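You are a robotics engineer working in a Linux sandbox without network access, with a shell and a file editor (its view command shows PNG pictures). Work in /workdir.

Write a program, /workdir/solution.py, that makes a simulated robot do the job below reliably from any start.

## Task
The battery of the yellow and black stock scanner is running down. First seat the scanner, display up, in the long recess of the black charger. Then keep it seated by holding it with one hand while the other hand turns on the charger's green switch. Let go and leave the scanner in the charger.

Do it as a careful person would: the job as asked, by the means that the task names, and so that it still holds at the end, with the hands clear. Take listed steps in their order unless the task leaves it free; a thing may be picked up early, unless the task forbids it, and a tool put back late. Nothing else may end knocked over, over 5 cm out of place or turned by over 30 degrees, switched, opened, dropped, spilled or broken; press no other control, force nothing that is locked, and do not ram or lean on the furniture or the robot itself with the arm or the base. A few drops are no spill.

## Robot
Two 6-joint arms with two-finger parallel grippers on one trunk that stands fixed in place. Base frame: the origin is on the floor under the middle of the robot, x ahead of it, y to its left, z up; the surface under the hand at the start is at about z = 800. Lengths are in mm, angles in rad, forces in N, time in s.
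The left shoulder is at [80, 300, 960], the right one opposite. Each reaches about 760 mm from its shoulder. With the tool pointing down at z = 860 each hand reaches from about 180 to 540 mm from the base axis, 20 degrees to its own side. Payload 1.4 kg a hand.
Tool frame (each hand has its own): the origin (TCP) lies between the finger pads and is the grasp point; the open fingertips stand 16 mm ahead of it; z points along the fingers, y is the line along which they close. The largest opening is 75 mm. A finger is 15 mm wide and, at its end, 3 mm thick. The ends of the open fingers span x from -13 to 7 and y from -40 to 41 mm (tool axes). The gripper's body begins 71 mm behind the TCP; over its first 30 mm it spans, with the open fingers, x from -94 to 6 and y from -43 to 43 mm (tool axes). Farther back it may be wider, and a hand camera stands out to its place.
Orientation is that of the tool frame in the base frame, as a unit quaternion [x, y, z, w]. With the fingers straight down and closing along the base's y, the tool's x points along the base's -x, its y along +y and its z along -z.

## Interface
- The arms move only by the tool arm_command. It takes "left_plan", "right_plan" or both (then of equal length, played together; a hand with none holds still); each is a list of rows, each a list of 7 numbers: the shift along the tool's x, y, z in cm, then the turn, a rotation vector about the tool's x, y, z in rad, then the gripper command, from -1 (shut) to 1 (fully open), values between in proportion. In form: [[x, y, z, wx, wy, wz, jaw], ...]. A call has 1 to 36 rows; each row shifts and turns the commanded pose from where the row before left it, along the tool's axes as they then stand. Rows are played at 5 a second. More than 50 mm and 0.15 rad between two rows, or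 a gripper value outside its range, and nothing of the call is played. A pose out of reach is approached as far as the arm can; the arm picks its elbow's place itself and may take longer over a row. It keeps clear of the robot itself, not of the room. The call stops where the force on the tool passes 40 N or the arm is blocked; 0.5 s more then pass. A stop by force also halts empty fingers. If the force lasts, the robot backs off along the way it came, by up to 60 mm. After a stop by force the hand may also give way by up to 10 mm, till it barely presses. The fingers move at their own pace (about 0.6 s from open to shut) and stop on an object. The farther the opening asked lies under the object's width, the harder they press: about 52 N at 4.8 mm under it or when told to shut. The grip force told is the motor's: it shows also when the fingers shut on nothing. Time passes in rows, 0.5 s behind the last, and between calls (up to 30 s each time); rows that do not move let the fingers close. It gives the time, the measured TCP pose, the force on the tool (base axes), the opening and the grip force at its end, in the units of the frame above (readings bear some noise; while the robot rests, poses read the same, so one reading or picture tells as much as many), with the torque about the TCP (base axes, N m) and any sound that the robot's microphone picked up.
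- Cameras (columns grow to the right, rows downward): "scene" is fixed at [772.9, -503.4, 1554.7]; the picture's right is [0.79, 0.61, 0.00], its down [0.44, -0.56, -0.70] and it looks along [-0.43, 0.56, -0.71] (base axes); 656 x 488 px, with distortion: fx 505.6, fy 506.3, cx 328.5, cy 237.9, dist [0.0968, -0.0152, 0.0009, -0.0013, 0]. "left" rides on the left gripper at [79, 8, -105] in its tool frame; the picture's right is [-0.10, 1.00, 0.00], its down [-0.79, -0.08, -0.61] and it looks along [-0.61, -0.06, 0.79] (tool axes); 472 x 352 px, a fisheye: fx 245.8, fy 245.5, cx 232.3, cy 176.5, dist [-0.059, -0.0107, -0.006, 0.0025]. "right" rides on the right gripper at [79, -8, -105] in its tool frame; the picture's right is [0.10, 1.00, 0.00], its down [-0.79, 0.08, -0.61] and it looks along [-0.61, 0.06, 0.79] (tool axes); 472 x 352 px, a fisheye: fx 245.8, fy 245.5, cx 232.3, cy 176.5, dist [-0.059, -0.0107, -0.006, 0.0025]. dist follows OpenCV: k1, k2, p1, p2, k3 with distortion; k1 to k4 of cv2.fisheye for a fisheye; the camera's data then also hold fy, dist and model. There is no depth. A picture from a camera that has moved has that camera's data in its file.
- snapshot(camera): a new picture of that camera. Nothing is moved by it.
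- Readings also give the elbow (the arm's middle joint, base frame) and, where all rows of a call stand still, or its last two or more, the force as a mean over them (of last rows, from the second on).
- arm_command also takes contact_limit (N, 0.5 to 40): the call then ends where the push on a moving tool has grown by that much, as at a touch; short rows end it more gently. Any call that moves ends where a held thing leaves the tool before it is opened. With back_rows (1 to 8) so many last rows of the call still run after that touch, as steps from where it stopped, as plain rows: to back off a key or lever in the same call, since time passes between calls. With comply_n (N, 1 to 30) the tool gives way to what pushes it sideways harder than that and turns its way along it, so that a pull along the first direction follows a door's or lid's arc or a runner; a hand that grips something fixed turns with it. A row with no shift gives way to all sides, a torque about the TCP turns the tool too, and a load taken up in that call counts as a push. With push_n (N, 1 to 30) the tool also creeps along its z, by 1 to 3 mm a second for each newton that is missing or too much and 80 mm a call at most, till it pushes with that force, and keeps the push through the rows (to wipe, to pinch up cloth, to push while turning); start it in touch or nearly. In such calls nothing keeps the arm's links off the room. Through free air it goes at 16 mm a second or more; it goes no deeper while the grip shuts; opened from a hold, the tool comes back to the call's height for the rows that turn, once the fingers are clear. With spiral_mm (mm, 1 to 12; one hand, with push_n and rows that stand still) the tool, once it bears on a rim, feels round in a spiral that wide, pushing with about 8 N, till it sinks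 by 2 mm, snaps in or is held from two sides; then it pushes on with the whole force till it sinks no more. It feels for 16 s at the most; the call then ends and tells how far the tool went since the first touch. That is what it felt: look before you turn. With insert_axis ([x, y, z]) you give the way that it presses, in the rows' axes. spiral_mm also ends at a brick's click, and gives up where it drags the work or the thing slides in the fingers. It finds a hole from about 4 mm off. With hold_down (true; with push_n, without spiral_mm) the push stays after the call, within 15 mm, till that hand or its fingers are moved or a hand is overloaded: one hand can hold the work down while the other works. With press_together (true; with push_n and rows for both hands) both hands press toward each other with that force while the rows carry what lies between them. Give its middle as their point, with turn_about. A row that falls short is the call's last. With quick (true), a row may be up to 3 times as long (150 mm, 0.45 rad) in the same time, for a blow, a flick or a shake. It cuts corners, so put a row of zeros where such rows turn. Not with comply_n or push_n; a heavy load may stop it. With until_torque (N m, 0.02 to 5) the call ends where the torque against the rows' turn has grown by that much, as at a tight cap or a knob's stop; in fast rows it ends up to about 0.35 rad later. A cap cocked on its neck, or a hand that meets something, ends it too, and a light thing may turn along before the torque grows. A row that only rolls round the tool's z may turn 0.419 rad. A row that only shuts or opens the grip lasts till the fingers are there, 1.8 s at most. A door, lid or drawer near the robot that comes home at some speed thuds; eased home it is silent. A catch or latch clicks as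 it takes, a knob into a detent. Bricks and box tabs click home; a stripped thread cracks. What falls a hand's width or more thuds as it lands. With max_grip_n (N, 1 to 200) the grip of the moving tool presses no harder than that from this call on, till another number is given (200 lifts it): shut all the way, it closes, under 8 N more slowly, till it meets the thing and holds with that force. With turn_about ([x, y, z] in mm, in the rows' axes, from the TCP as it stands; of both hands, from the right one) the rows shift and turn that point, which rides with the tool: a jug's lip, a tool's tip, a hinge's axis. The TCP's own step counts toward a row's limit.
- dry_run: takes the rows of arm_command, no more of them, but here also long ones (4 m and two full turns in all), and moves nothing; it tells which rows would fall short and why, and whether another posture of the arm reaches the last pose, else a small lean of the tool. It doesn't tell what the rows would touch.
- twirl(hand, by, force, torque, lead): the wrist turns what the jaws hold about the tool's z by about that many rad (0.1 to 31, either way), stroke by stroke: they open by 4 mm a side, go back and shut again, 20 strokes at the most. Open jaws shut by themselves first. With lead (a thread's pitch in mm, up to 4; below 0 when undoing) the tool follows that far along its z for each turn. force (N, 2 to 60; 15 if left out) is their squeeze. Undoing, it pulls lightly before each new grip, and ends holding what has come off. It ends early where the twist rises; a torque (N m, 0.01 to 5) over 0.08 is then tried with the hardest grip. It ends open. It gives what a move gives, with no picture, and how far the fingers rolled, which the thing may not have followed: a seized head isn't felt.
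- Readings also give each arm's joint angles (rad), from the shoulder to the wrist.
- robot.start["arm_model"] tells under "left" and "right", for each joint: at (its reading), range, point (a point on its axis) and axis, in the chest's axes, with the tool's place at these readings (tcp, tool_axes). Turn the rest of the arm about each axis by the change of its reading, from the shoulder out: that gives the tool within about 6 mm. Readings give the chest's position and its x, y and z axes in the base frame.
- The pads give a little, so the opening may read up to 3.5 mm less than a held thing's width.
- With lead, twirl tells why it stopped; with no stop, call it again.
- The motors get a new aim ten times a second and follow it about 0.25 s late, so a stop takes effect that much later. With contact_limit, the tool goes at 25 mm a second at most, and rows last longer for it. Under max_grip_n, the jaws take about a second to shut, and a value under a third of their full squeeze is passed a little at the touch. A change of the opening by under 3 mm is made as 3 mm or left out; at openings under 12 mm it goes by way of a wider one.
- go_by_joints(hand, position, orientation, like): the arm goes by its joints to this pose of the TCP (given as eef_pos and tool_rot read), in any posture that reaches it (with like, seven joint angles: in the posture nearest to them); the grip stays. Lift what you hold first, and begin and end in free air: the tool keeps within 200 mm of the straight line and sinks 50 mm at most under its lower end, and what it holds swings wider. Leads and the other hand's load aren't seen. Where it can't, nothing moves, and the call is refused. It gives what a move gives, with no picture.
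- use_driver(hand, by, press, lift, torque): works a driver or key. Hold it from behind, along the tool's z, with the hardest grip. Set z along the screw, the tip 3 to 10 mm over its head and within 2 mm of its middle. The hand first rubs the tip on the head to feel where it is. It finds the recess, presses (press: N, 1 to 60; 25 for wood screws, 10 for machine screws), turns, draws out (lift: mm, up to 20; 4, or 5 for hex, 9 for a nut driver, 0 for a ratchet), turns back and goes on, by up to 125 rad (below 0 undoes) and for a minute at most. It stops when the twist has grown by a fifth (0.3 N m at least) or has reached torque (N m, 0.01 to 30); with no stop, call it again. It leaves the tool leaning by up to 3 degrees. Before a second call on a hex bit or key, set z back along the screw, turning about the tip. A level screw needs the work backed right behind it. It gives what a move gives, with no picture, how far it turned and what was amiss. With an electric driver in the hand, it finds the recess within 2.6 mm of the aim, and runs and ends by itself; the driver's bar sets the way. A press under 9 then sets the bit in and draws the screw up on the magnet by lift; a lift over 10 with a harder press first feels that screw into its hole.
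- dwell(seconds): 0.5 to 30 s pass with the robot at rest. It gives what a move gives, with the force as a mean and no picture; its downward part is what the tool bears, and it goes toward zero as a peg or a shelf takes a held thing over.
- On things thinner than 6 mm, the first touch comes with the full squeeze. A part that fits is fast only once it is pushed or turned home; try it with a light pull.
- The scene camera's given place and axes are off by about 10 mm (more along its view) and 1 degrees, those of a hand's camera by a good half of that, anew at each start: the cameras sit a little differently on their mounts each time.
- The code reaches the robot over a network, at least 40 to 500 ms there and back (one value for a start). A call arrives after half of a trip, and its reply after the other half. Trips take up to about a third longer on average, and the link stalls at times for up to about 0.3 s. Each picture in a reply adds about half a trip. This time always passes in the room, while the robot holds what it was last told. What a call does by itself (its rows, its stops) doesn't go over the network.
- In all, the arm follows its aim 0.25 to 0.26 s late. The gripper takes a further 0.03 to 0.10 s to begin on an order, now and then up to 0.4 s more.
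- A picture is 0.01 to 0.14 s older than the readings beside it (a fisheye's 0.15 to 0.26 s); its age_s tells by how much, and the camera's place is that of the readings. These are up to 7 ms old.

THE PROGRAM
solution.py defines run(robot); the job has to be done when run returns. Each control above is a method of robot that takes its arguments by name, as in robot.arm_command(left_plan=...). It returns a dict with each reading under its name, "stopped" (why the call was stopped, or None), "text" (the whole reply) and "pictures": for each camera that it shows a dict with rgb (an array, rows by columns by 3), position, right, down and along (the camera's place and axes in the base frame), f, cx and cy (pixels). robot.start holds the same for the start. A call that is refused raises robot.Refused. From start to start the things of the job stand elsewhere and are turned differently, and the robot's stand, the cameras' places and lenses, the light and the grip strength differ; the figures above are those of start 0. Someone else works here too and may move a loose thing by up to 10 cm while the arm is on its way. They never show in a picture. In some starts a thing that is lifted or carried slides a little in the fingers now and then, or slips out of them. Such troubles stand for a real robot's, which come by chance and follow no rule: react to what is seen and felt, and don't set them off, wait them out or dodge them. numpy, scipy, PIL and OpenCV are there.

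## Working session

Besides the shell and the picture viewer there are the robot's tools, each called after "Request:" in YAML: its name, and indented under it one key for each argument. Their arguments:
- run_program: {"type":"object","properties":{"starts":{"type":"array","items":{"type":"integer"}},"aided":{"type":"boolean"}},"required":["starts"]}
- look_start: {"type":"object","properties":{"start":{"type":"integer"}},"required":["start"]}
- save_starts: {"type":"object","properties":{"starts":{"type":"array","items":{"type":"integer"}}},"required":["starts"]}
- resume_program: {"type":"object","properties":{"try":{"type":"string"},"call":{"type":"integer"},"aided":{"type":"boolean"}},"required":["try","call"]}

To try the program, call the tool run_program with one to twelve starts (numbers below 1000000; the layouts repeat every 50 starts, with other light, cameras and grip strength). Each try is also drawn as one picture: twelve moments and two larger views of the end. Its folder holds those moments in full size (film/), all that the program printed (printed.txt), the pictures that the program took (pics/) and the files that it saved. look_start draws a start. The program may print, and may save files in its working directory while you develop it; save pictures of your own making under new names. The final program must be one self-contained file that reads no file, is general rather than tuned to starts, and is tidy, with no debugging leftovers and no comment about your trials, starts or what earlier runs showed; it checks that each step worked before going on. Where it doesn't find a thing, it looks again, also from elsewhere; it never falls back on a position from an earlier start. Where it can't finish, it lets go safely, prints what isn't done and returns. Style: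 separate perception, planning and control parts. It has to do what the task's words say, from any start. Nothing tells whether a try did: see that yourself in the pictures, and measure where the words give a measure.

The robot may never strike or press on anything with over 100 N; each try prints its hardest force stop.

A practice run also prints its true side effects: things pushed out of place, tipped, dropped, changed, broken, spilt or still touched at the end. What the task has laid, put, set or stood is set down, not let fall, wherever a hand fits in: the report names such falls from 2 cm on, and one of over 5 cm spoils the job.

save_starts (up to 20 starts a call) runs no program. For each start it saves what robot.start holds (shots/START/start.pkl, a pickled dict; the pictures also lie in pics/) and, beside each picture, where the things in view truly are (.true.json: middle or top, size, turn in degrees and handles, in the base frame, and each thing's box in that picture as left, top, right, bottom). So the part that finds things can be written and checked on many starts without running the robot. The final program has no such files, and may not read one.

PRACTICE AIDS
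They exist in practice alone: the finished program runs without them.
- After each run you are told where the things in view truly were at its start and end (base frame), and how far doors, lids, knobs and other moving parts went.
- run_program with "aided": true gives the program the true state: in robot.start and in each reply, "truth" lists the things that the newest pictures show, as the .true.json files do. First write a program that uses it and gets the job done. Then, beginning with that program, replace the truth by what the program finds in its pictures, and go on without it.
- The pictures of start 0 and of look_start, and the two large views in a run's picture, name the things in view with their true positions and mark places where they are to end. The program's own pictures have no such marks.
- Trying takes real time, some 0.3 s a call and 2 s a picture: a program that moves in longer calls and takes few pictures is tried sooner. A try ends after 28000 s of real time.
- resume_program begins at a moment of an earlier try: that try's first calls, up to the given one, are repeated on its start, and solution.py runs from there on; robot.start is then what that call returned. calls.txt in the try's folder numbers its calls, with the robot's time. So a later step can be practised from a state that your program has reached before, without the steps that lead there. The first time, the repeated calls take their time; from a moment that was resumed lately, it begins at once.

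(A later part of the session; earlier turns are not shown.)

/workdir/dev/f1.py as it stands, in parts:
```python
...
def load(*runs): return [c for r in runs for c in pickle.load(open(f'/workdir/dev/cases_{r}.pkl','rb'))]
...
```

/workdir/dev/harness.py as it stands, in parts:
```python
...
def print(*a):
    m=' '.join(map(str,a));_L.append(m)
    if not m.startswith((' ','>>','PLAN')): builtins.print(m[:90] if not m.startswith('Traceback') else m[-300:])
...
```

```bash
cd /workdir; cmp solution.py dev/final_1.py && echo same; ls -d runs/019*; for d in runs/019_start*; do echo "== $d"; wc -l < $d/calls.txt; cat $d/printed.txt | head -10; done; echo; head -80 runs/019_start246/calls.txt | cut -c1-220
```

```text
same
runs/019_start244
runs/019_start245
runs/019_start246
runs/019_start247
runs/019_start248
runs/019_start313
runs/019_start315
runs/019_start317
runs/019_start318
runs/019_start326
runs/019_start330
runs/019_start349
== runs/019_start244
80
Done: the scanner is seated and the charger is on.
== runs/019_start245
98
Done: the scanner is seated and the charger is on.
== runs/019_start246
125
Done: the scanner is seated and the charger is on.
== runs/019_start247
75
Done: the scanner is seated and the charger is on.
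== runs/019_start248
73
Done: the scanner is seated and the charger is on.
== runs/019_start313
161
Done: the scanner is seated and the charger is on.
== runs/019_start315
108
Done: the scanner is seated and the charger is on.
== runs/019_start317
139
Done: the scanner is seated and the charger is on.
== runs/019_start318
97
Done: the scanner is seated and the charger is on.
== runs/019_start326
119
Done: the scanner is seated and the charger is on.
== runs/019_start330
88
Done: the scanner is seated and the charger is on.
== runs/019_start349
101
Done: the scanner is seated and the charger is on.

1 2.9 s arm_command
2 6.4 s arm_command
3 6.5 s snapshot
4 7.1 s snapshot
5 11.6 s arm_command
6 11.7 s snapshot
7 17.9 s arm_command
8 18.0 s snapshot
9 21.0 s arm_command
10 25.6 s arm_command
11 25.7 s snapshot
12 27.4 s arm_command
13 27.5 s snapshot
14 29.9 s arm_command
15 30.0 s snapshot
16 32.6 s arm_command
17 33.9 s arm_command
18 35.1 s arm_command
19 36.5 s arm_command
20 38.5 s arm_command
21 38.6 s snapshot
22 39.0 s snapshot
23 39.6 s snapshot
24 42.4 s arm_command
25 43.6 s arm_command
26 45.0 s arm_command
27 48.0 s arm_command
28 48.2 s snapshot
29 51.0 s arm_command
30 52.6 s arm_command
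31 52.8 s snapshot
32 54.5 s arm_command
33 54.6 s snapshot
34 57.0 s arm_command
35 57.2 s snapshot
36 59.9 s arm_command
37 61.3 s arm_command
38 63.5 s arm_command
39 63.6 s snapshot
40 64.0 s snapshot
41 64.5 s snapshot
42 72.0 s arm_command
43 74.6 s arm_command
44 76.0 s arm_command
45 77.3 s arm_command
46 79.5 s arm_command
47 82.6 s arm_command
48 82.7 s snapshot
49 85.1 s arm_command
50 88.4 s arm_command
51 88.5 s snapshot
52 91.5 s arm_command
53 91.6 s snapshot
54 94.2 s arm_command
55 95.4 s arm_command
56 95.5 s snapshot
57 98.1 s arm_command
58 99.7 s arm_command
59 101.9 s arm_command
60 102.0 s snapshot
61 102.5 s snapshot
62 104.8 s arm_command
63 106.0 s arm_command
64 107.5 s arm_command
65 110.5 s arm_command
66 110.6 s snapshot
67 112.8 s arm_command
68 114.8 s arm_command
69 114.9 s snapshot
70 116.6 s arm_command
71 116.7 s snapshot
72 119.3 s arm_command
73 119.4 s snapshot
74 122.7 s arm_command
75 123.9 s arm_command
76 125.5 s arm_command
77 127.6 s arm_command
78 127.7 s snapshot
79 128.0 s snapshot
80 130.1 s arm_command
```

```bash
cd /workdir; ls runs/019_start246 runs/019_start246/film; ls runs/019_start246/pics | head -80
```

```text
runs/019_start246:
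calls.txt
film
film.png
pics
printed.txt
solution.py

runs/019_start246/film:
00_0s.png
01_12s.png
02_26s.png
03_44s.png
04_64s.png
05_83s.png
06_94s.png
07_113s.png
08_138s.png
09_163s.png
10_183s.png
11_207s.png
000_left.json
000_left.png
000_right.json
000_right.png
000_scene.json
000_scene.png
004_scene.json
004_scene.png
005_left.json
005_left.png
008_left.json
008_left.png
011_left.json
011_left.png
015_left.json
015_left.png
017_left.json
017_left.png
019_left.json
019_left.png
027_left.json
027_left.png
028_right.json
028_right.png
029_left.json
029_left.png
035_left.json
035_left.png
039_left.json
039_left.png
041_left.json
041_left.png
044_left.json
044_left.png
049_left.json
049_left.png
050_right.json
050_right.png
051_left.json
051_left.png
061_left.json
061_left.png
065_left.json
065_left.png
067_left.json
067_left.png
071_left.json
071_left.png
076_left.json
076_left.png
077_right.json
077_right.png
083_left.json
083_left.png
087_left.json
087_left.png
089_left.json
089_left.png
092_left.json
092_left.png
098_left.json
098_left.png
099_right.json
099_right.png
101_left.json
101_left.png
102_right.json
102_right.png
105_left.json
105_left.png
106_right.json
106_right.png
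109_left.json
109_left.png
110_right.json
110_right.png
114_left.json
114_left.png
115_right.json
115_right.png
```

View /workdir/runs/019_start313/film.png

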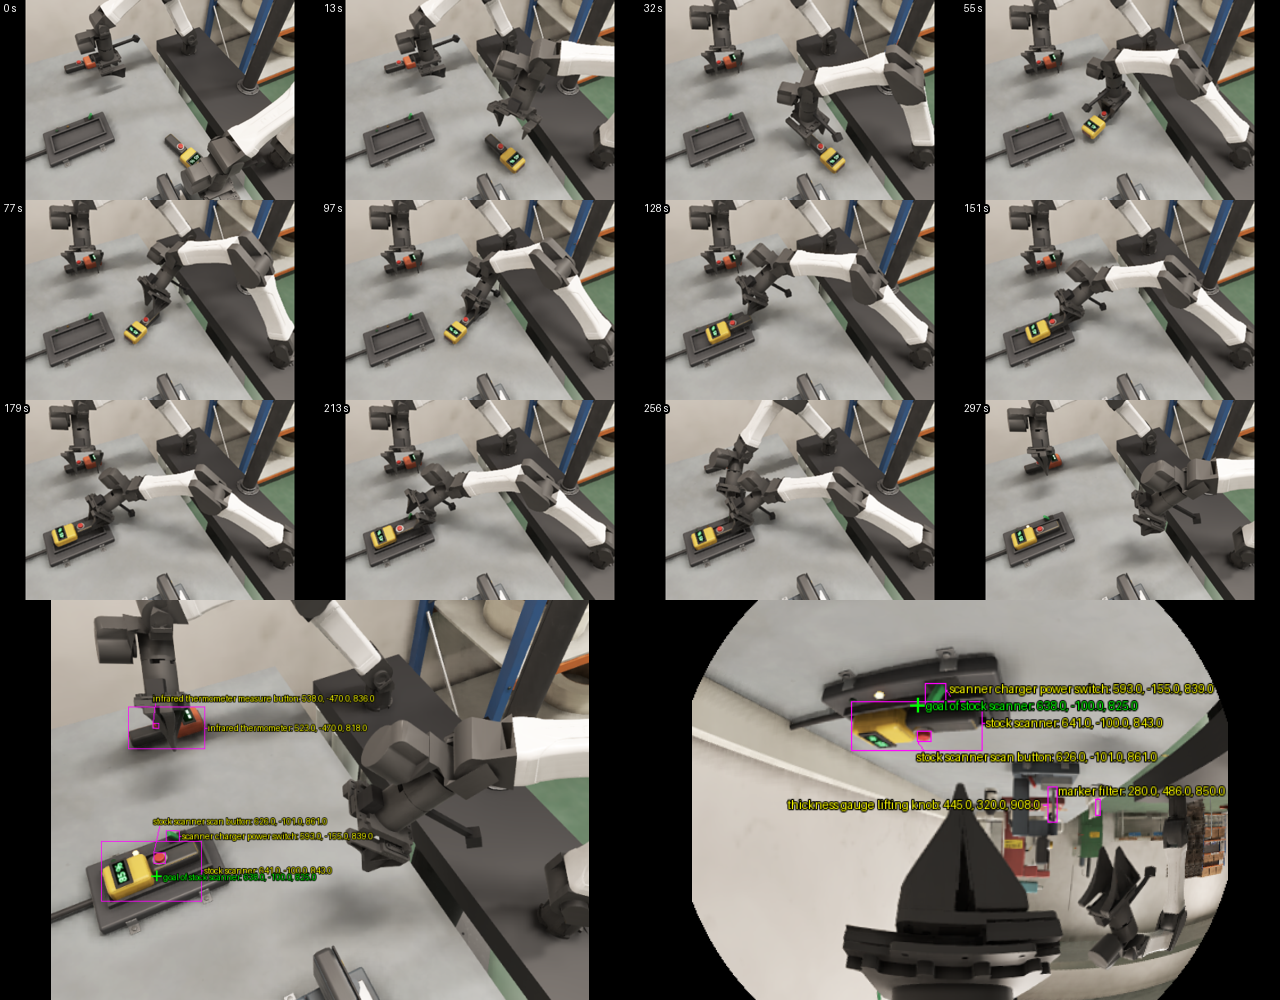

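```bash
cd /workdir; cat runs/019_start246/pics/027_left.json; echo; grep -n "^def \|^class \|    def " solution.py | sed -n 1,200p
```

```text
{"position": [378.8, 20.8, 948.3], "right": [-0.9799, 0.1963, -0.0336], "down": [0.1342, 0.7758, 0.6165], "along": [0.1472, 0.5997, -0.7866], "f": 245.8, "cx": 232.3, "cy": 176.5, "fy": 245.5, "dist": [-0.059, -0.0107, -0.006, 0.0025], "model": "fisheye", "age_s": 0.208}
25:class Trouble(Exception):
33:def pose(rotation, position):
39:def spin(vector):
43:def shift(x=0, y=0, z=0):
47:def turn(axis, degrees):
51:def pointing(heading, tilt=0):
56:def apply(T, points):
60:def nudge(T, step):
64:def gap(goal, start):
70:def apart(a, b):
76:def is_near(a, b, within):
82:def line(start, goal, mm=15, degrees=5):
90:def unit(vectors):
94:def bearing(vector):
109:def box(x, y, z, radius=0):
116:def disc(x, y, z, radius):
121:def grid(x, y, z):
125:class Part:
132:    def __init__(self, corners, tone=None, facing=None, shady=False):
136:    def planes(self):
140:    def bounds(self):
145:    def skin(self):
175:def lever(degrees, pivot=LEVER_PIVOT):
179:def charger_parts(lever_degrees):
230:def hand_parts(side, opening):
252:def doubt(across, up, tilt, yaw):
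264:class Body:
267:    def __init__(self, parts, T, spread=KNOWN):
270:    def copy(self):
274:class View:
277:    def __init__(self, picture, T, spread, blockers=()):
288:    def _unblocked(self, size, blockers):
301:    def project(self, points):
317:    def cells(self, pixels):
323:    def colours(self):
334:    def colour_share(self, colour, points):
338:def candidates(view, shape, height, count=4, cell=5, rim=32):
367:def silhouette(part, eye, spacing):
387:def hidden(points, eye, part):
396:def outline(view, bodies):
428:def edge_offsets(view, edges, reach):
444:def rough_step(view, edges, spread, draws=1500):
461:def fit(view, bodies):
472:    def place(z):
476:    def refine(z, reaches):
497:def camera_pose(picture):
502:def true_mount(picture, tool, side, opening):
510:def lever_angle(view, charger):
519:def resting(name, T, things):
534:def between_pads(tool, held):
543:class Sight:
546:    def __init__(self, robot, hands):
550:    def view(self, camera, masked):
561:    def locate(self, camera, name, guesses=(), search=True):
588:    def _search(self, view, name):
600:class Linkage:
607:    def __init__(self, start, name):
616:    def forward(self, joints):
626:    def torques(self, joints, load):
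631:    def solve(self, goal, joints=None, spare=1):
651:    def links(self, joints):
659:class Obstacles:
662:    def __init__(self, bodies):
668:    def clearance(self, points, radii=0):
673:class Planner:
676:    def __init__(self, hand, bodies, opening, held=None, spare=1):
685:    def check(self, T, near=None):
696:    def clearances(self, poses):
702:    def route(self, start, goal, level=False, margin=15, tries=80):
718:    def _detours(start, goal, level):
729:def raised(T, height):
733:def backed(T, height):
743:def seat_of(charger):
747:def berths_of(charger):
752:def over(T):
757:def gate_of(charger):
762:def is_seated(things):
768:def is_over_charger(things):
772:def elbow_bend(hand, berth, grip):
778:def berthing_grips(hand, things, berth, tilts, least_bend):
789:def turning_grips(lean):
799:def fitting_opening(hand, things, grip, width, margin):
812:def staging_places(hand, things, grips):
821:def open_places(things):
829:def plan_move(hand, other_arm, things):
838:    def moves(grip, width, margin, places=()):
851:    def all_moves():
879:class Hand:
888:    def __init__(self, robot, readings, name):
899:    def reading(self):
904:    def pose(self):
908:    def joints(self):
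912:    def opening(self):
916:    def parts(self):
919:    def bodies(self):
924:    def _swing(self, T):
927:    def _stretch(self, T):
930:    def _offset(self, T):
934:    def _limit_drag(self, drag, T):
938:    def reading_at(self, T):
941:    def reaches(self, T, spare=1):
944:    def seen_at(self, T):
948:    def _angles(self, T, near):
955:    def _bend(self, joints, load):
958:    def _play(self, aims):
977:    def _path(self, stops, pace):
990:    def move(self, stops, pace=22, load=None, slack=False):
1010:    def go(self, stops, pace=22, within=None, load=None, slack=False):
1020:    def exert(self, load):
1023:    def set_fingers(self, opening):
1028:class Job:
1035:    def __init__(self, robot):
1043:    def planner(self, hand, laden=True):
1050:    def travel(self, hand, goals):
1060:    def tour(self):
1064:    def survey(self):
1080:    def watch(self):
1087:    def look_for_scanner(self, camera):
1096:    def find_scanner(self, cameras):
1103:    def track(self):
1120:    def read_lever(self):
1129:    def bearing_up(self, newtons):
1133:    def close_on(self, width):
1139:    def grasp(self, move):
1153:    def lift(self):
1160:    def carry(self, goals, within):
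1170:    def set_down(self, goal):
1175:    def press_home(self):
1185:    def open_fingers(self):
1193:    def withdraw(self):
1198:    def hover(self, goal, across, passes):
1207:    def insert(self):
1223:    def seat_scanner(self):
1247:    def push_lever(self):
1252:        def tip_at(x, y=0, z=0):
1271:    def switch_on(self):
1286:    def lower(self):
1295:    def let_go(self):
1305:    def attempt(self):
1316:    def work(self):
1328:def run(robot):
```

```bash
cd /workdir; sed -n 1028,1338p solution.py
```

```text
class Job:
    """The steps of the job."""

    VANTAGES = [shift(330, 130, 1020) @ pointing(-25, 35), shift(330, 160, 1030) @ pointing(30, 36),
                shift(280, 70, 980) @ pointing(-20, 18), shift(400, 60, 1000) @ pointing(-10, 35),
                shift(280, 220, 980) @ pointing(20, 18)]

    def __init__(self, robot):
        readings = dict(robot.start)
        self.left, self.right = Hand(robot, readings, 'left'), Hand(robot, readings, 'right')
        self.sight = Sight(robot, {'left': self.left, 'right': self.right})
        self.things = self.sight.things
        self.held = self.taken = None  # the gripped scanner's pose in the left tool's frame: now, and at first
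        self.seated = self.switched = False

    def planner(self, hand, laden=True):
        other = self.right if hand is self.left else self.left
        carrying = hand is self.left and self.held is not None
        bodies = [body for name, body in self.things.items() if not (carrying and name == 'scanner')]
        held = self.held if carrying and laden else None
        return Planner(hand, bodies + other.bodies(), hand.opening, held, spare=0.5)

    def travel(self, hand, goals):
        """Take an empty hand to the first of the goals to which there is a free way; returns whether there is."""
        planner = self.planner(hand)
        way = next(filter(None, (planner.route(hand.pose, goal) for goal in goals if hand.reaches(goal))), None)
        if way and apart(way[-1], hand.pose)[0] > 20:
            hand.go(way, slack=True)
        return bool(way)

    # Looking

    def tour(self):
        """Take the left hand to one vantage after another, pausing at each."""
        return (vantage for vantage in self.VANTAGES if self.travel(self.left, [vantage, raised(vantage, 40)]))

    def survey(self):
        """Find the charger, then the gauge."""
        self.left.go([shift(-20, -40, 60) @ self.left.pose])
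        for _ in self.tour():
            if 'charger' not in self.things:
                self.sight.locate('scene', 'charger')
                seen = self.things.pop('charger', None)
                guesses = [Body(seen.parts, seen.T, doubt(20, 0, 0, 0.7))] if seen else []
                if self.sight.locate('left', 'charger', guesses):
                    self.things['charger'].spread = KNOWN
            elif self.sight.locate('left', 'gauge') or self.sight.locate('scene', 'gauge'):
                self.things['gauge'].spread = doubt(3, 0, 0, 1)
                break
        if 'charger' not in self.things:
            raise Trouble('the charger was not found')

    def watch(self):
        """Bring the right hand to where its camera sees the charger and the bench before it."""
        charger = self.things['charger'].T
        if not self.travel(self.right, [charger @ shift(x, -160, 170) @ pointing(heading, 42)
                                        for x, heading in ((-85, 75), (-110, 68), (-130, 65), (-160, 55))]):
            raise Trouble('the right hand finds no place to watch from')

    def look_for_scanner(self, camera):
        guesses = []
        if 'scanner' in self.things:
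            last = self.things['scanner'].T
            guesses = [resting('scanner', last, self.things)]
            if guesses[0].spread is LOOSE:
                guesses.insert(0, Body(SCANNER.parts, last, LOOSE))
        return self.sight.locate(camera, 'scanner', guesses)

    def find_scanner(self, cameras):
        for _ in itertools.chain([None], self.tour()):
            if any(self.look_for_scanner(camera) for camera in cameras):
                self.seated = is_seated(self.things)
                return
        raise Trouble('the scanner was not found')

    def track(self):
        """Measure how the scanner lies in the fingers; returns whether it was seen.

        Where the left camera sees the charger, that fixes the pads, and the scanner can only have slid along them.
        """
        self.things['scanner'] = Body(SCANNER.parts, self.left.pose @ self.held, LOOSE)
        if self.sight.locate('left', 'charger', [self.things['charger']], False):
            self.things['scanner'] = between_pads(self.left.pose, self.held)
        guesses = [self.things['scanner']]
        seen = any(self.sight.locate(camera, 'scanner', guesses, False) for camera in ('right', 'left', 'scene'))
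        self.held = inv(self.left.pose) @ self.things['scanner'].T
        self.seated = seen and is_seated(self.things)
        far, turned = apart(inv(self.held), inv(self.taken))
        if far > 19 or turned > 18:
            raise Trouble('the scanner has slid too far in the fingers')
        return seen

    def read_lever(self):
        """The lever's lean as a camera sees it beside the scanner, or None."""
        self.things['charger'].parts = charger_parts(None)
        views = filter(None, map(self.look_for_scanner, ('right', 'scene')))
        angles = (lever_angle(view, self.things['charger'].T) for view in views)
        return next((angle for angle in angles if angle is not None), None)

    # The left hand

    def bearing_up(self, newtons):
        """The load with which the hand pulls the held scanner up or, below zero, pushes it down."""
        return Load((0, 0, newtons), apply(self.held, SCANNER_MIDDLE))

    def close_on(self, width):
        self.left.set_fingers(0)
        if not -3.5 < self.left.opening - width < 7:
            raise Trouble('the fingers did not close on the scanner')
        self.held = self.taken = inv(self.left.pose) @ self.things['scanner'].T

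    def grasp(self, move):
        """Come down on the scanner in stages, looking before each, and grip it."""
        self.left.set_fingers(move.opening)
        self.left.go(move.way_there, slack=True)
        planned = self.things['scanner'].T
        for height, within in ((HOVER, 4), (36, 3), (0, 2)):
            if not any(self.look_for_scanner(camera) for camera in ('left', 'right')):
                raise Trouble('the scanner is no longer under the hand')
            far, turned = apart(self.things['scanner'].T, planned)
            if far > 20 or turned > 10:
                raise Trouble('the scanner has moved')
            self.left.go([backed(self.things['scanner'].T @ move.grip, height)], 10, within)
        self.close_on(move.width)

    def lift(self):
        self.seated = False
        scanner = self.things['scanner'].T
        height = over(scanner)[2, 3] - scanner[2, 3] if is_over_charger(self.things) else CARRY
        self.left.go([raised(self.left.pose, height)], 8, 6, self.bearing_up(SCANNER_WEIGHT))
        self.track()

    def carry(self, goals, within):
        """Take the scanner, without lifting it any higher, to the first goal with a free way; returns that."""
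        planner = self.planner(self.left)
        for margin, goal in itertools.product((15, 8, 3), goals):
            way = planner.route(self.left.pose, goal @ inv(self.held), True, margin)
            if way:
                self.left.go(way, 16, within)
                return goal
        raise Trouble('there is no free way for the scanner')

    def set_down(self, goal):
        """Lower the scanner till it touches, then let its support take the weight."""
        self.left.go([goal @ inv(self.held)], 6)
        self.left.go([goal @ inv(self.held)], 6, load=self.bearing_up(-0.5))

    def press_home(self):
        """Slide the scanner toward its seat under a light push till it has sunk in."""
        seat = seat_of(self.things['charger'].T)
        for _ in range(4):
            if not self.track() or self.seated:
                return
            miss = gap(seat, self.things['scanner'].T)
            goal = nudge(self.things['scanner'].T, miss * (1.5, 1.5, 0.5, 0.5, 0.5, 1))
            self.left.go([goal @ inv(self.held)], 4, load=self.bearing_up(-1))

    def open_fingers(self):
        """Take the push off the scanner and open just enough to free it."""
        if self.held is not None:
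            with suppress(Trouble):
                self.left.exert(NO_LOAD)
            self.things['scanner'].T, self.held = self.left.pose @ self.held, None
        self.left.set_fingers(min(max(self.left.opening + 13, 48), 75))

    def withdraw(self):
        goals = [backed(self.left.pose, height) for height in range(HOVER + 10, 0, -5)]
        goal = next((goal for goal in goals if self.left.reaches(goal, spare=0.6)), self.left.pose)
        self.left.go([goal], 12, load=NO_LOAD, slack=True)

    def hover(self, goal, across, passes):
        """Bring the scanner, by sight, within so many mm of the goal; the height matters less."""
        for count in range(passes):
            within = np.array([across, across, 7]) * (1 + 0.2 * count)
            self.carry([goal], within)
            if self.track() and is_near(self.things['scanner'].T, goal, within):
                return
        raise Trouble('the scanner cannot be brought over the recess')

    def insert(self):
        """Lay the scanner in the recess or, if the hand does not reach that with its grip, half way in."""
        charger = self.things['charger'].T
        if not is_over_charger(self.things):
            self.hover(gate_of(charger), 7, 4)
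        berths = berths_of(charger)
        berth = next((berth for berth in berths if elbow_bend(self.left, berth, inv(self.held)) > 0.5), None)
        if berth is None:
            raise Trouble('the recess is out of reach with this grip')
        self.hover(over(berth), 2.5, 7)
        if self.planner(self.left, laden=False).check(berth @ inv(self.held))[1] < -3:
            raise Trouble('the hand has no room at the recess with this grip')
        self.set_down(berth)
        if berth is berths[0]:
            self.press_home()

    def seat_scanner(self):
        """Bring the scanner into the recess, if need be by way of other places, and hold it down there."""
        for _ in range(5):
            self.find_scanner(('left', 'right', 'scene'))
            if self.seated and self.switched:
                return
            move = plan_move(self.left, self.right.bodies(), self.things)
            self.grasp(move)
            if move.places:
                self.lift()
                self.set_down(raised(self.carry([raised(place, CARRY) for place in move.places], 7), -CARRY))
            elif not is_seated(self.things):
                self.lift()
                self.insert()
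            self.open_fingers()  # so that it settles flat
            if not move.places and self.look_for_scanner('right') and is_seated(self.things):
                self.close_on(move.width)
                self.left.exert(self.bearing_up(-2))
                return
            self.withdraw()
        raise Trouble('the scanner does not go into the recess')

    # The right hand

    def push_lever(self):
        """Push the lever over with the shut fingertips; returns whether it clicked."""
        pivot = self.things['charger'].T @ shift(*LEVER_PIVOT)
        attitude = pointing(50, 50) @ turn('z', 90) @ shift(4.8, -2.9, -16)

        def tip_at(x, y=0, z=0):
            return pivot @ shift(x, 4 + y, 18 + z) @ attitude

        self.right.set_fingers(0)
        if not self.travel(self.right, [tip_at(-45, -25, 25)]):
            raise Trouble('the right hand finds no way to the switch')
        for stop in (tip_at(-35, -5, 5), tip_at(-26), tip_at(-26)):
            self.sight.locate('right', 'charger', [self.things['charger']], False)
            self.right.go([stop], 10, within=1.5)
        clicked = False
        for _ in range(10):
            tip = (inv(pivot) @ self.right.pose @ inv(attitude))[0, 3]
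            if tip > 0 or clicked or self.right.move([tip_at(min(tip + 12, 5))], 4):
                break
            clicked = self.right.heard_click
        self.right.go([self.right.pose @ shift(z=-4)], 8, slack=True)
        self.right.go([self.right.pose @ shift(z=-46)], 8)
        return clicked

    def switch_on(self):
        for _ in range(3):
            if not (self.track() and self.seated):
                raise Trouble('the held scanner is not seated')
            clicked = self.push_lever()
            self.watch()
            angle = self.read_lever()
            self.switched = clicked if angle is None else angle > (0 if clicked else LEVER_THROW / 2)
            self.things['charger'].parts = charger_parts(LEVER_THROW if self.switched else -LEVER_THROW)
            if self.switched:
                return
        raise Trouble('the switch does not go over')

    # The whole job

    def lower(self):
        """Lower the held scanner onto what is below it, as far as the hand has room."""
        start, planner = self.left.pose, self.planner(self.left, laden=False)
        rest = resting('scanner', start @ self.held, self.things).T @ inv(self.held)
        way = line(start, raised(start, min(rest[2, 3] - start[2, 3], 0)), 2)
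        free = list(itertools.takewhile(lambda T: planner.check(T)[1] > 1, way))
        if free:
            self.left.go(free[-1:], 5)

    def let_go(self):
        """Free the left hand, after putting down any scanner that it still holds aloft."""
        if self.held is not None and not self.seated and self.left.opening > HANDLE_WIDTH / 2:
            with suppress(Trouble):
                self.lower()
        self.open_fingers()
        if self.left.pose[2, 3] < BENCH + 2 * HOVER - 30:
            with suppress(Trouble):
                self.withdraw()

    def attempt(self):
        self.watch()
        self.seat_scanner()
        if not self.switched:
            self.switch_on()
        self.let_go()
        self.travel(self.left, self.VANTAGES)
        self.find_scanner(('right', 'left', 'scene'))
        if not self.seated:
            raise Trouble('the scanner has left its seat')

    def work(self):
        """Do the job. After a mishap, let go and go on from how the things then lie."""
        self.survey()
        for left_over in reversed(range(14)):
            try:
                return self.attempt()
            except Trouble:
                self.let_go()
                if not left_over:
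                    raise


def run(robot):
    job = Job(robot)
    try:
        job.work()
    except Trouble as trouble:
        undone = [step for step, done in (('seating the scanner', job.seated), ('switching on', job.switched))
                  if not done]
        print(f'Not done: {" and ".join(undone) or "the last check"}, because {trouble}.')
    else:
        print('Done: the scanner is seated and the charger is on.')
```

```bash
cd /workdir; mkdir -p dev/sheets19; cat > dev/sheet19.py <<'E'
import glob,json,os,sys,cv2,numpy as np
for d in sorted(glob.glob('runs/019_start*')):
    fs=sorted(glob.glob(d+'/pics/*_left.png'))[1:]
    tiles=[]
    for f in fs:
        im=cv2.imread(f); j=json.load(open(f[:-4]+'.json'))
        im=cv2.resize(im,(236,176),interpolation=cv2.INTER_AREA)
        cv2.putText(im,os.path.basename(f)[:3]+' z%d'%j['position'][2],(3,14),0,0.5,(0,0,255),1,cv2.LINE_AA)
        tiles.append(im)
    while len(tiles)%7: tiles.append(np.zeros_like(tiles[0]))
    sh=np.vstack([np.hstack(tiles[i:i+7]) for i in range(0,len(tiles),7)])
    cv2.imwrite('dev/sheets19/%s.png'%d[-3:],sh); print(d,len(fs),sh.shape)
E
python3 dev/sheet19.py
```

```text
runs/019_start244 16 (528, 1652, 3)
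runs/019_start245 19 (528, 1652, 3)
runs/019_start246 29 (880, 1652, 3)
runs/019_start247 15 (528, 1652, 3)
runs/019_start248 14 (352, 1652, 3)
runs/019_start313 37 (1056, 1652, 3)
runs/019_start315 23 (704, 1652, 3)
runs/019_start317 34 (880, 1652, 3)
runs/019_start318 19 (528, 1652, 3)
runs/019_start326 25 (704, 1652, 3)
runs/019_start330 18 (528, 1652, 3)
runs/019_start349 21 (528, 1652, 3)
```

View /workdir/dev/sheets19/313.png

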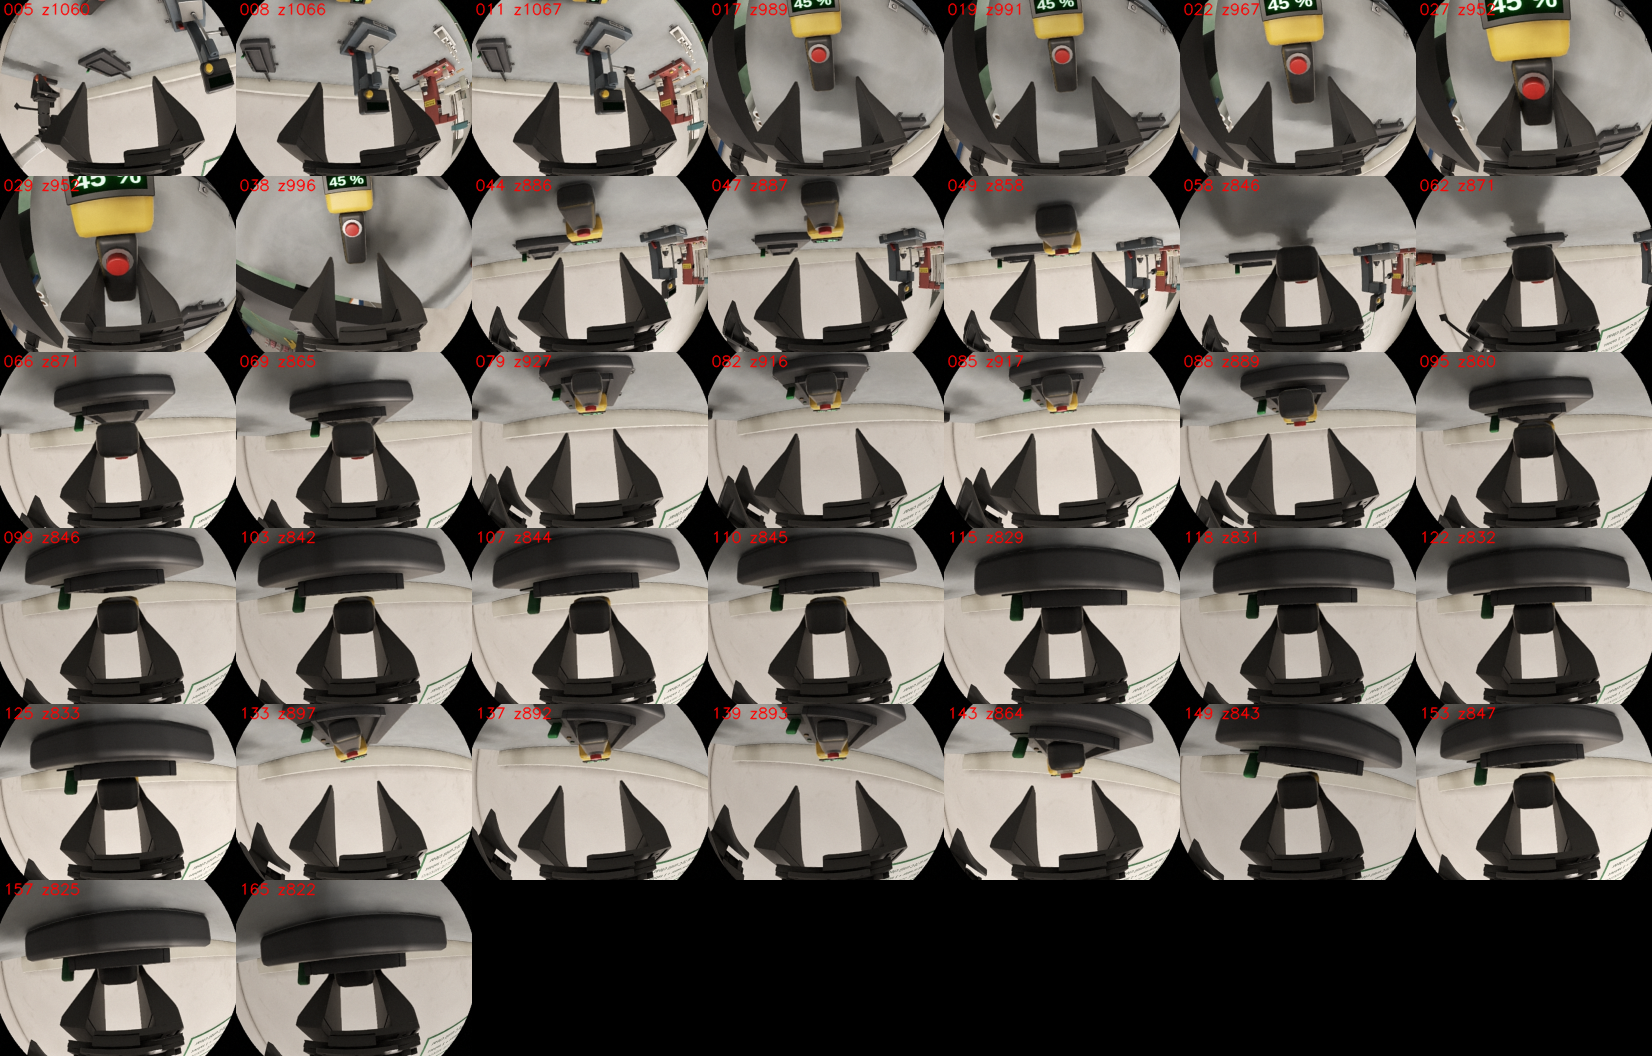

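View /workdir/dev/sheets19/317.png

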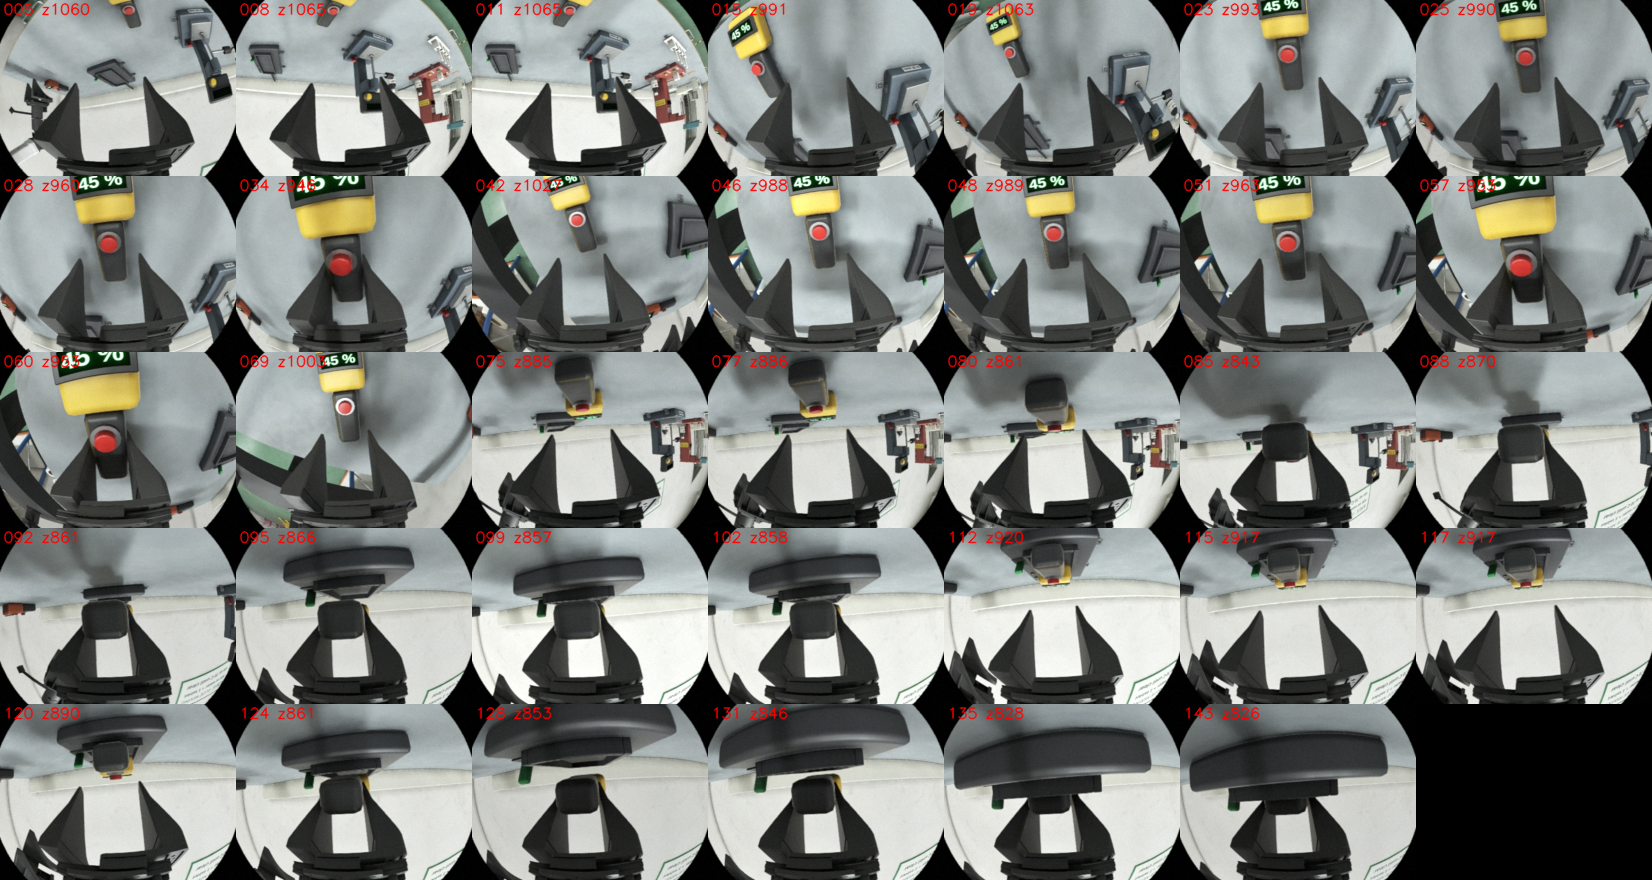

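View /workdir/dev/sheets19/246.png

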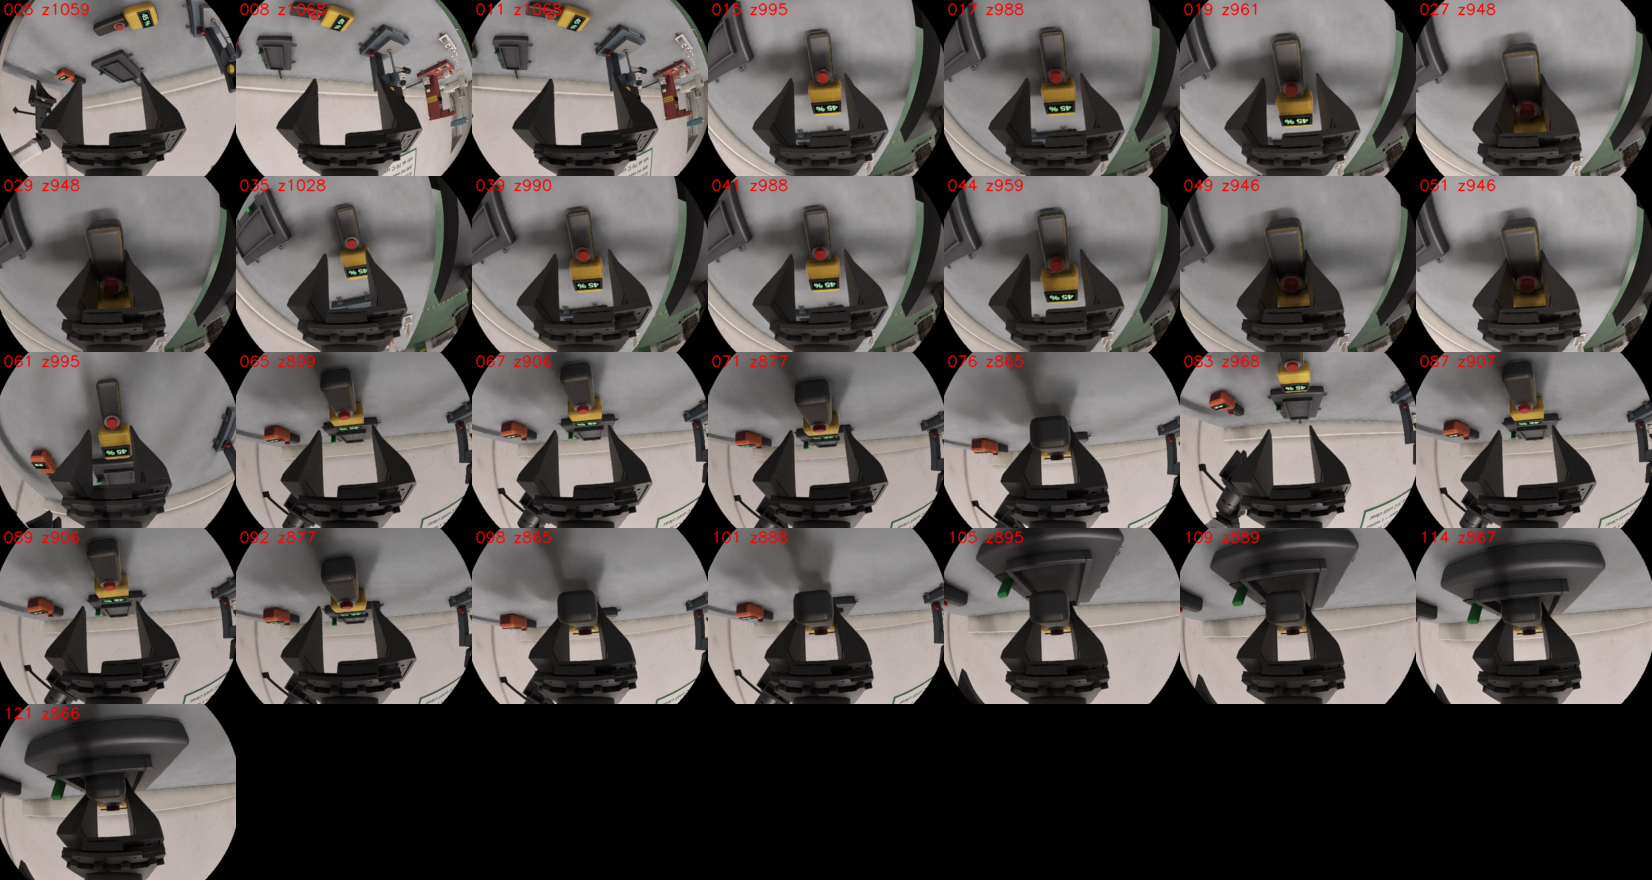

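View /workdir/dev/sheets19/326.png

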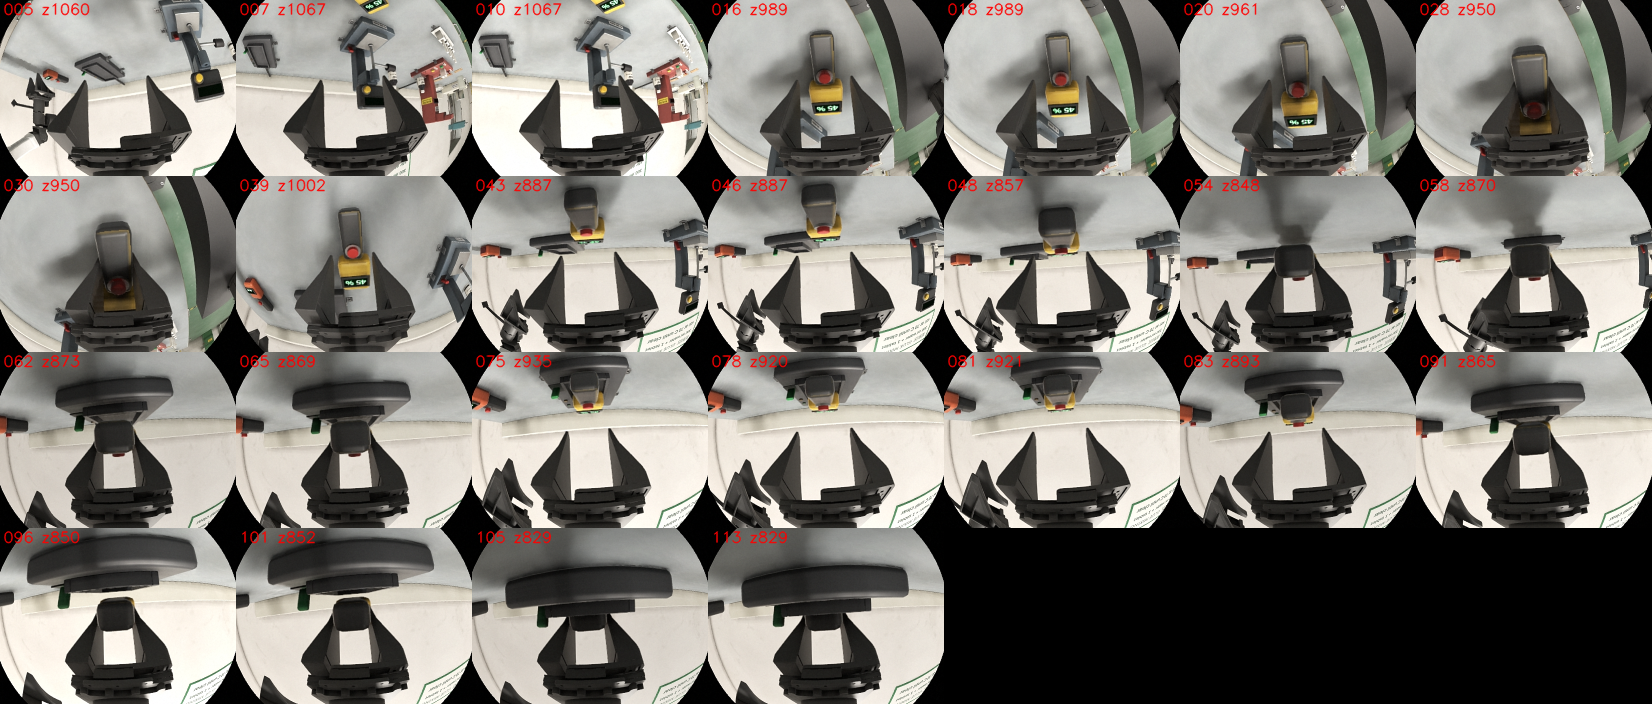

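```bash
cd /workdir/dev/sheets19; python3 - <<'E'
import cv2,numpy as np
for n,g in (('a',('244','245')),('b',('247','248','330')),('c',('315',)),('d',('318','349'))):
    ims=[]
    for s in g:
        im=cv2.imread(s+'.png'); bar=np.full((22,im.shape[1],3),255,np.uint8); cv2.putText(bar,'start '+s,(4,17),0,0.6,(0,0,0),2); ims+= [bar,im]
    cv2.imwrite('grp_%s.png'%n,np.vstack(ims))
E
cd /workdir; sed -n 950,1027p solution.py; for s in 246 317; do echo == $s; sed -n '24,42p' runs/019_start$s/calls.txt | tr '\n' ';'; echo; done
```

```text
        joints = self.linkage.solve(T, near, spare=0)
        if joints is None:
            raise Trouble(f'a pose is out of reach of the {self.name} hand')
        return joints

    def _bend(self, joints, load):
        return self.linkage.torques(joints, load) / self.STIFFNESS

    def _play(self, aims):
        """Pass through the aims, one a row; returns why the arm was stopped, or None."""
        for first in range(0, len(aims), 36):
            batch = aims[first:first + 36]
            steps = [gap(inv(a) @ b, np.eye(4)) for a, b in zip([self.aim] + batch, batch)]
            plan = [[*map(float, step / (10, 10, 10, 1, 1, 1)), self.jaw] for step in steps]
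            try:
                reply = self.robot.arm_command(**{f'{self.name}_plan': plan})
            except self.robot.Refused as refusal:
                return f'refused: {refusal}'
            self.readings.update(reply)
            self.heard_click = 'click' in str(reply.get('heard'))
            fell_short = any('out of reach' in key for key in reply)
            if reply['stopped'] or fell_short:
                self.aim = self.reading
                return reply['stopped'] or 'out of reach'
            self.aim = batch[-1]
        return None

    def _path(self, stops, pace):
        """Readings and joint angles along straight lines through the poses, easing in and out of each."""
        here = self.reading
        joints = self._angles(here, self.joints)
        for stop in stops:
            start, whole = here, gap(self.reading_at(stop), here)
            swing = np.abs(self._angles(self.reading_at(stop), joints) - joints).max()
            count = max(int(np.ceil(1.5 * max(norm(whole[:3]), 220 * norm(whole[3:]), 150 * swing) / pace)), 1)
            for share in np.linspace(0, 1, count + 1)[1:]:
                here = nudge(start, whole * share ** 2 * (3 - 2 * share))
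                joints = self._angles(here, joints)
                yield here, joints

    def move(self, stops, pace=22, load=None, slack=False):
        """Go through the poses at up to `pace` mm a row; returns why the arm was stopped, or None.

        On the way the hand takes up the new `load`, and with `slack` it gives up its strain.
        """
        load, before = load or self.load, self._angles(self.reading, self.joints)
        strain = self._angles(self.aim, before) - before - self._bend(before, self.load) - self.drag
        path, aims, last, drag = list(self._path(stops, pace)), [self.aim], before, self.drag
        for k, (T, joints) in enumerate(path, 1):
            share = k / len(path)
            drag, last = self._limit_drag(drag + 4 * (joints - last), T), joints
            lead = (drag + (1 - share) * self._bend(joints, self.load) + share * self._bend(joints, load)
                    + strain * (1 - share * slack))
            ahead = gap(self.linkage.forward(joints + lead)[0], self.linkage.forward(joints)[0])
            aims += line(aims[-1], nudge(T, ahead), max(1.5 * pace, 12), 8)
        stopped = self._play(aims[1:] + aims[-1:] * 2)
        overrun = self._angles(self.reading, self.joints) - last
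        self.load, self.drag = load, self._limit_drag(drag - overrun, self.reading)
        return stopped

    def go(self, stops, pace=22, within=None, load=None, slack=False):
        """Move and, if asked, make up for what is missing till the hand is within so many mm."""
        stopped = self.move(stops, pace, load, slack)
        for _ in range(0 if within is None else 3):
            if stopped or is_near(self.pose, stops[-1], within):
                break
            stopped = self.move(stops[-1:], pace)
        if stopped:
            raise Trouble(f'the {self.name} hand was stopped: {stopped}')

    def exert(self, load):
        self.go([self.pose], 6, load=load, slack=True)

    def set_fingers(self, opening):
        self.jaw = opening / 37.5 - 1
        self._play([self.aim] * 3)


== 246
24 42.4 s arm_command;25 43.6 s arm_command;26 45.0 s arm_command;27 48.0 s arm_command;28 48.2 s snapshot;29 51.0 s arm_command;30 52.6 s arm_command;31 52.8 s snapshot;32 54.5 s arm_command;33 54.6 s snapshot;34 57.0 s arm_command;35 57.2 s snapshot;36 59.9 s arm_command;37 61.3 s arm_command;38 63.5 s arm_command;39 63.6 s snapshot;40 64.0 s snapshot;41 64.5 s snapshot;42 72.0 s arm_command;
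== 317
24 53.5 s arm_command;25 55.8 s arm_command;26 56.1 s snapshot;27 56.9 s snapshot;28 65.6 s arm_command;29 67.1 s arm_command;30 69.0 s arm_command;31 72.1 s arm_command;32 72.5 s snapshot;33 76.9 s arm_command;34 78.8 s arm_command;35 79.2 s snapshot;36 81.2 s arm_command;37 81.6 s snapshot;38 84.6 s arm_command;39 85.1 s snapshot;40 88.4 s arm_command;41 90.1 s arm_command;42 92.5 s arm_command;
```

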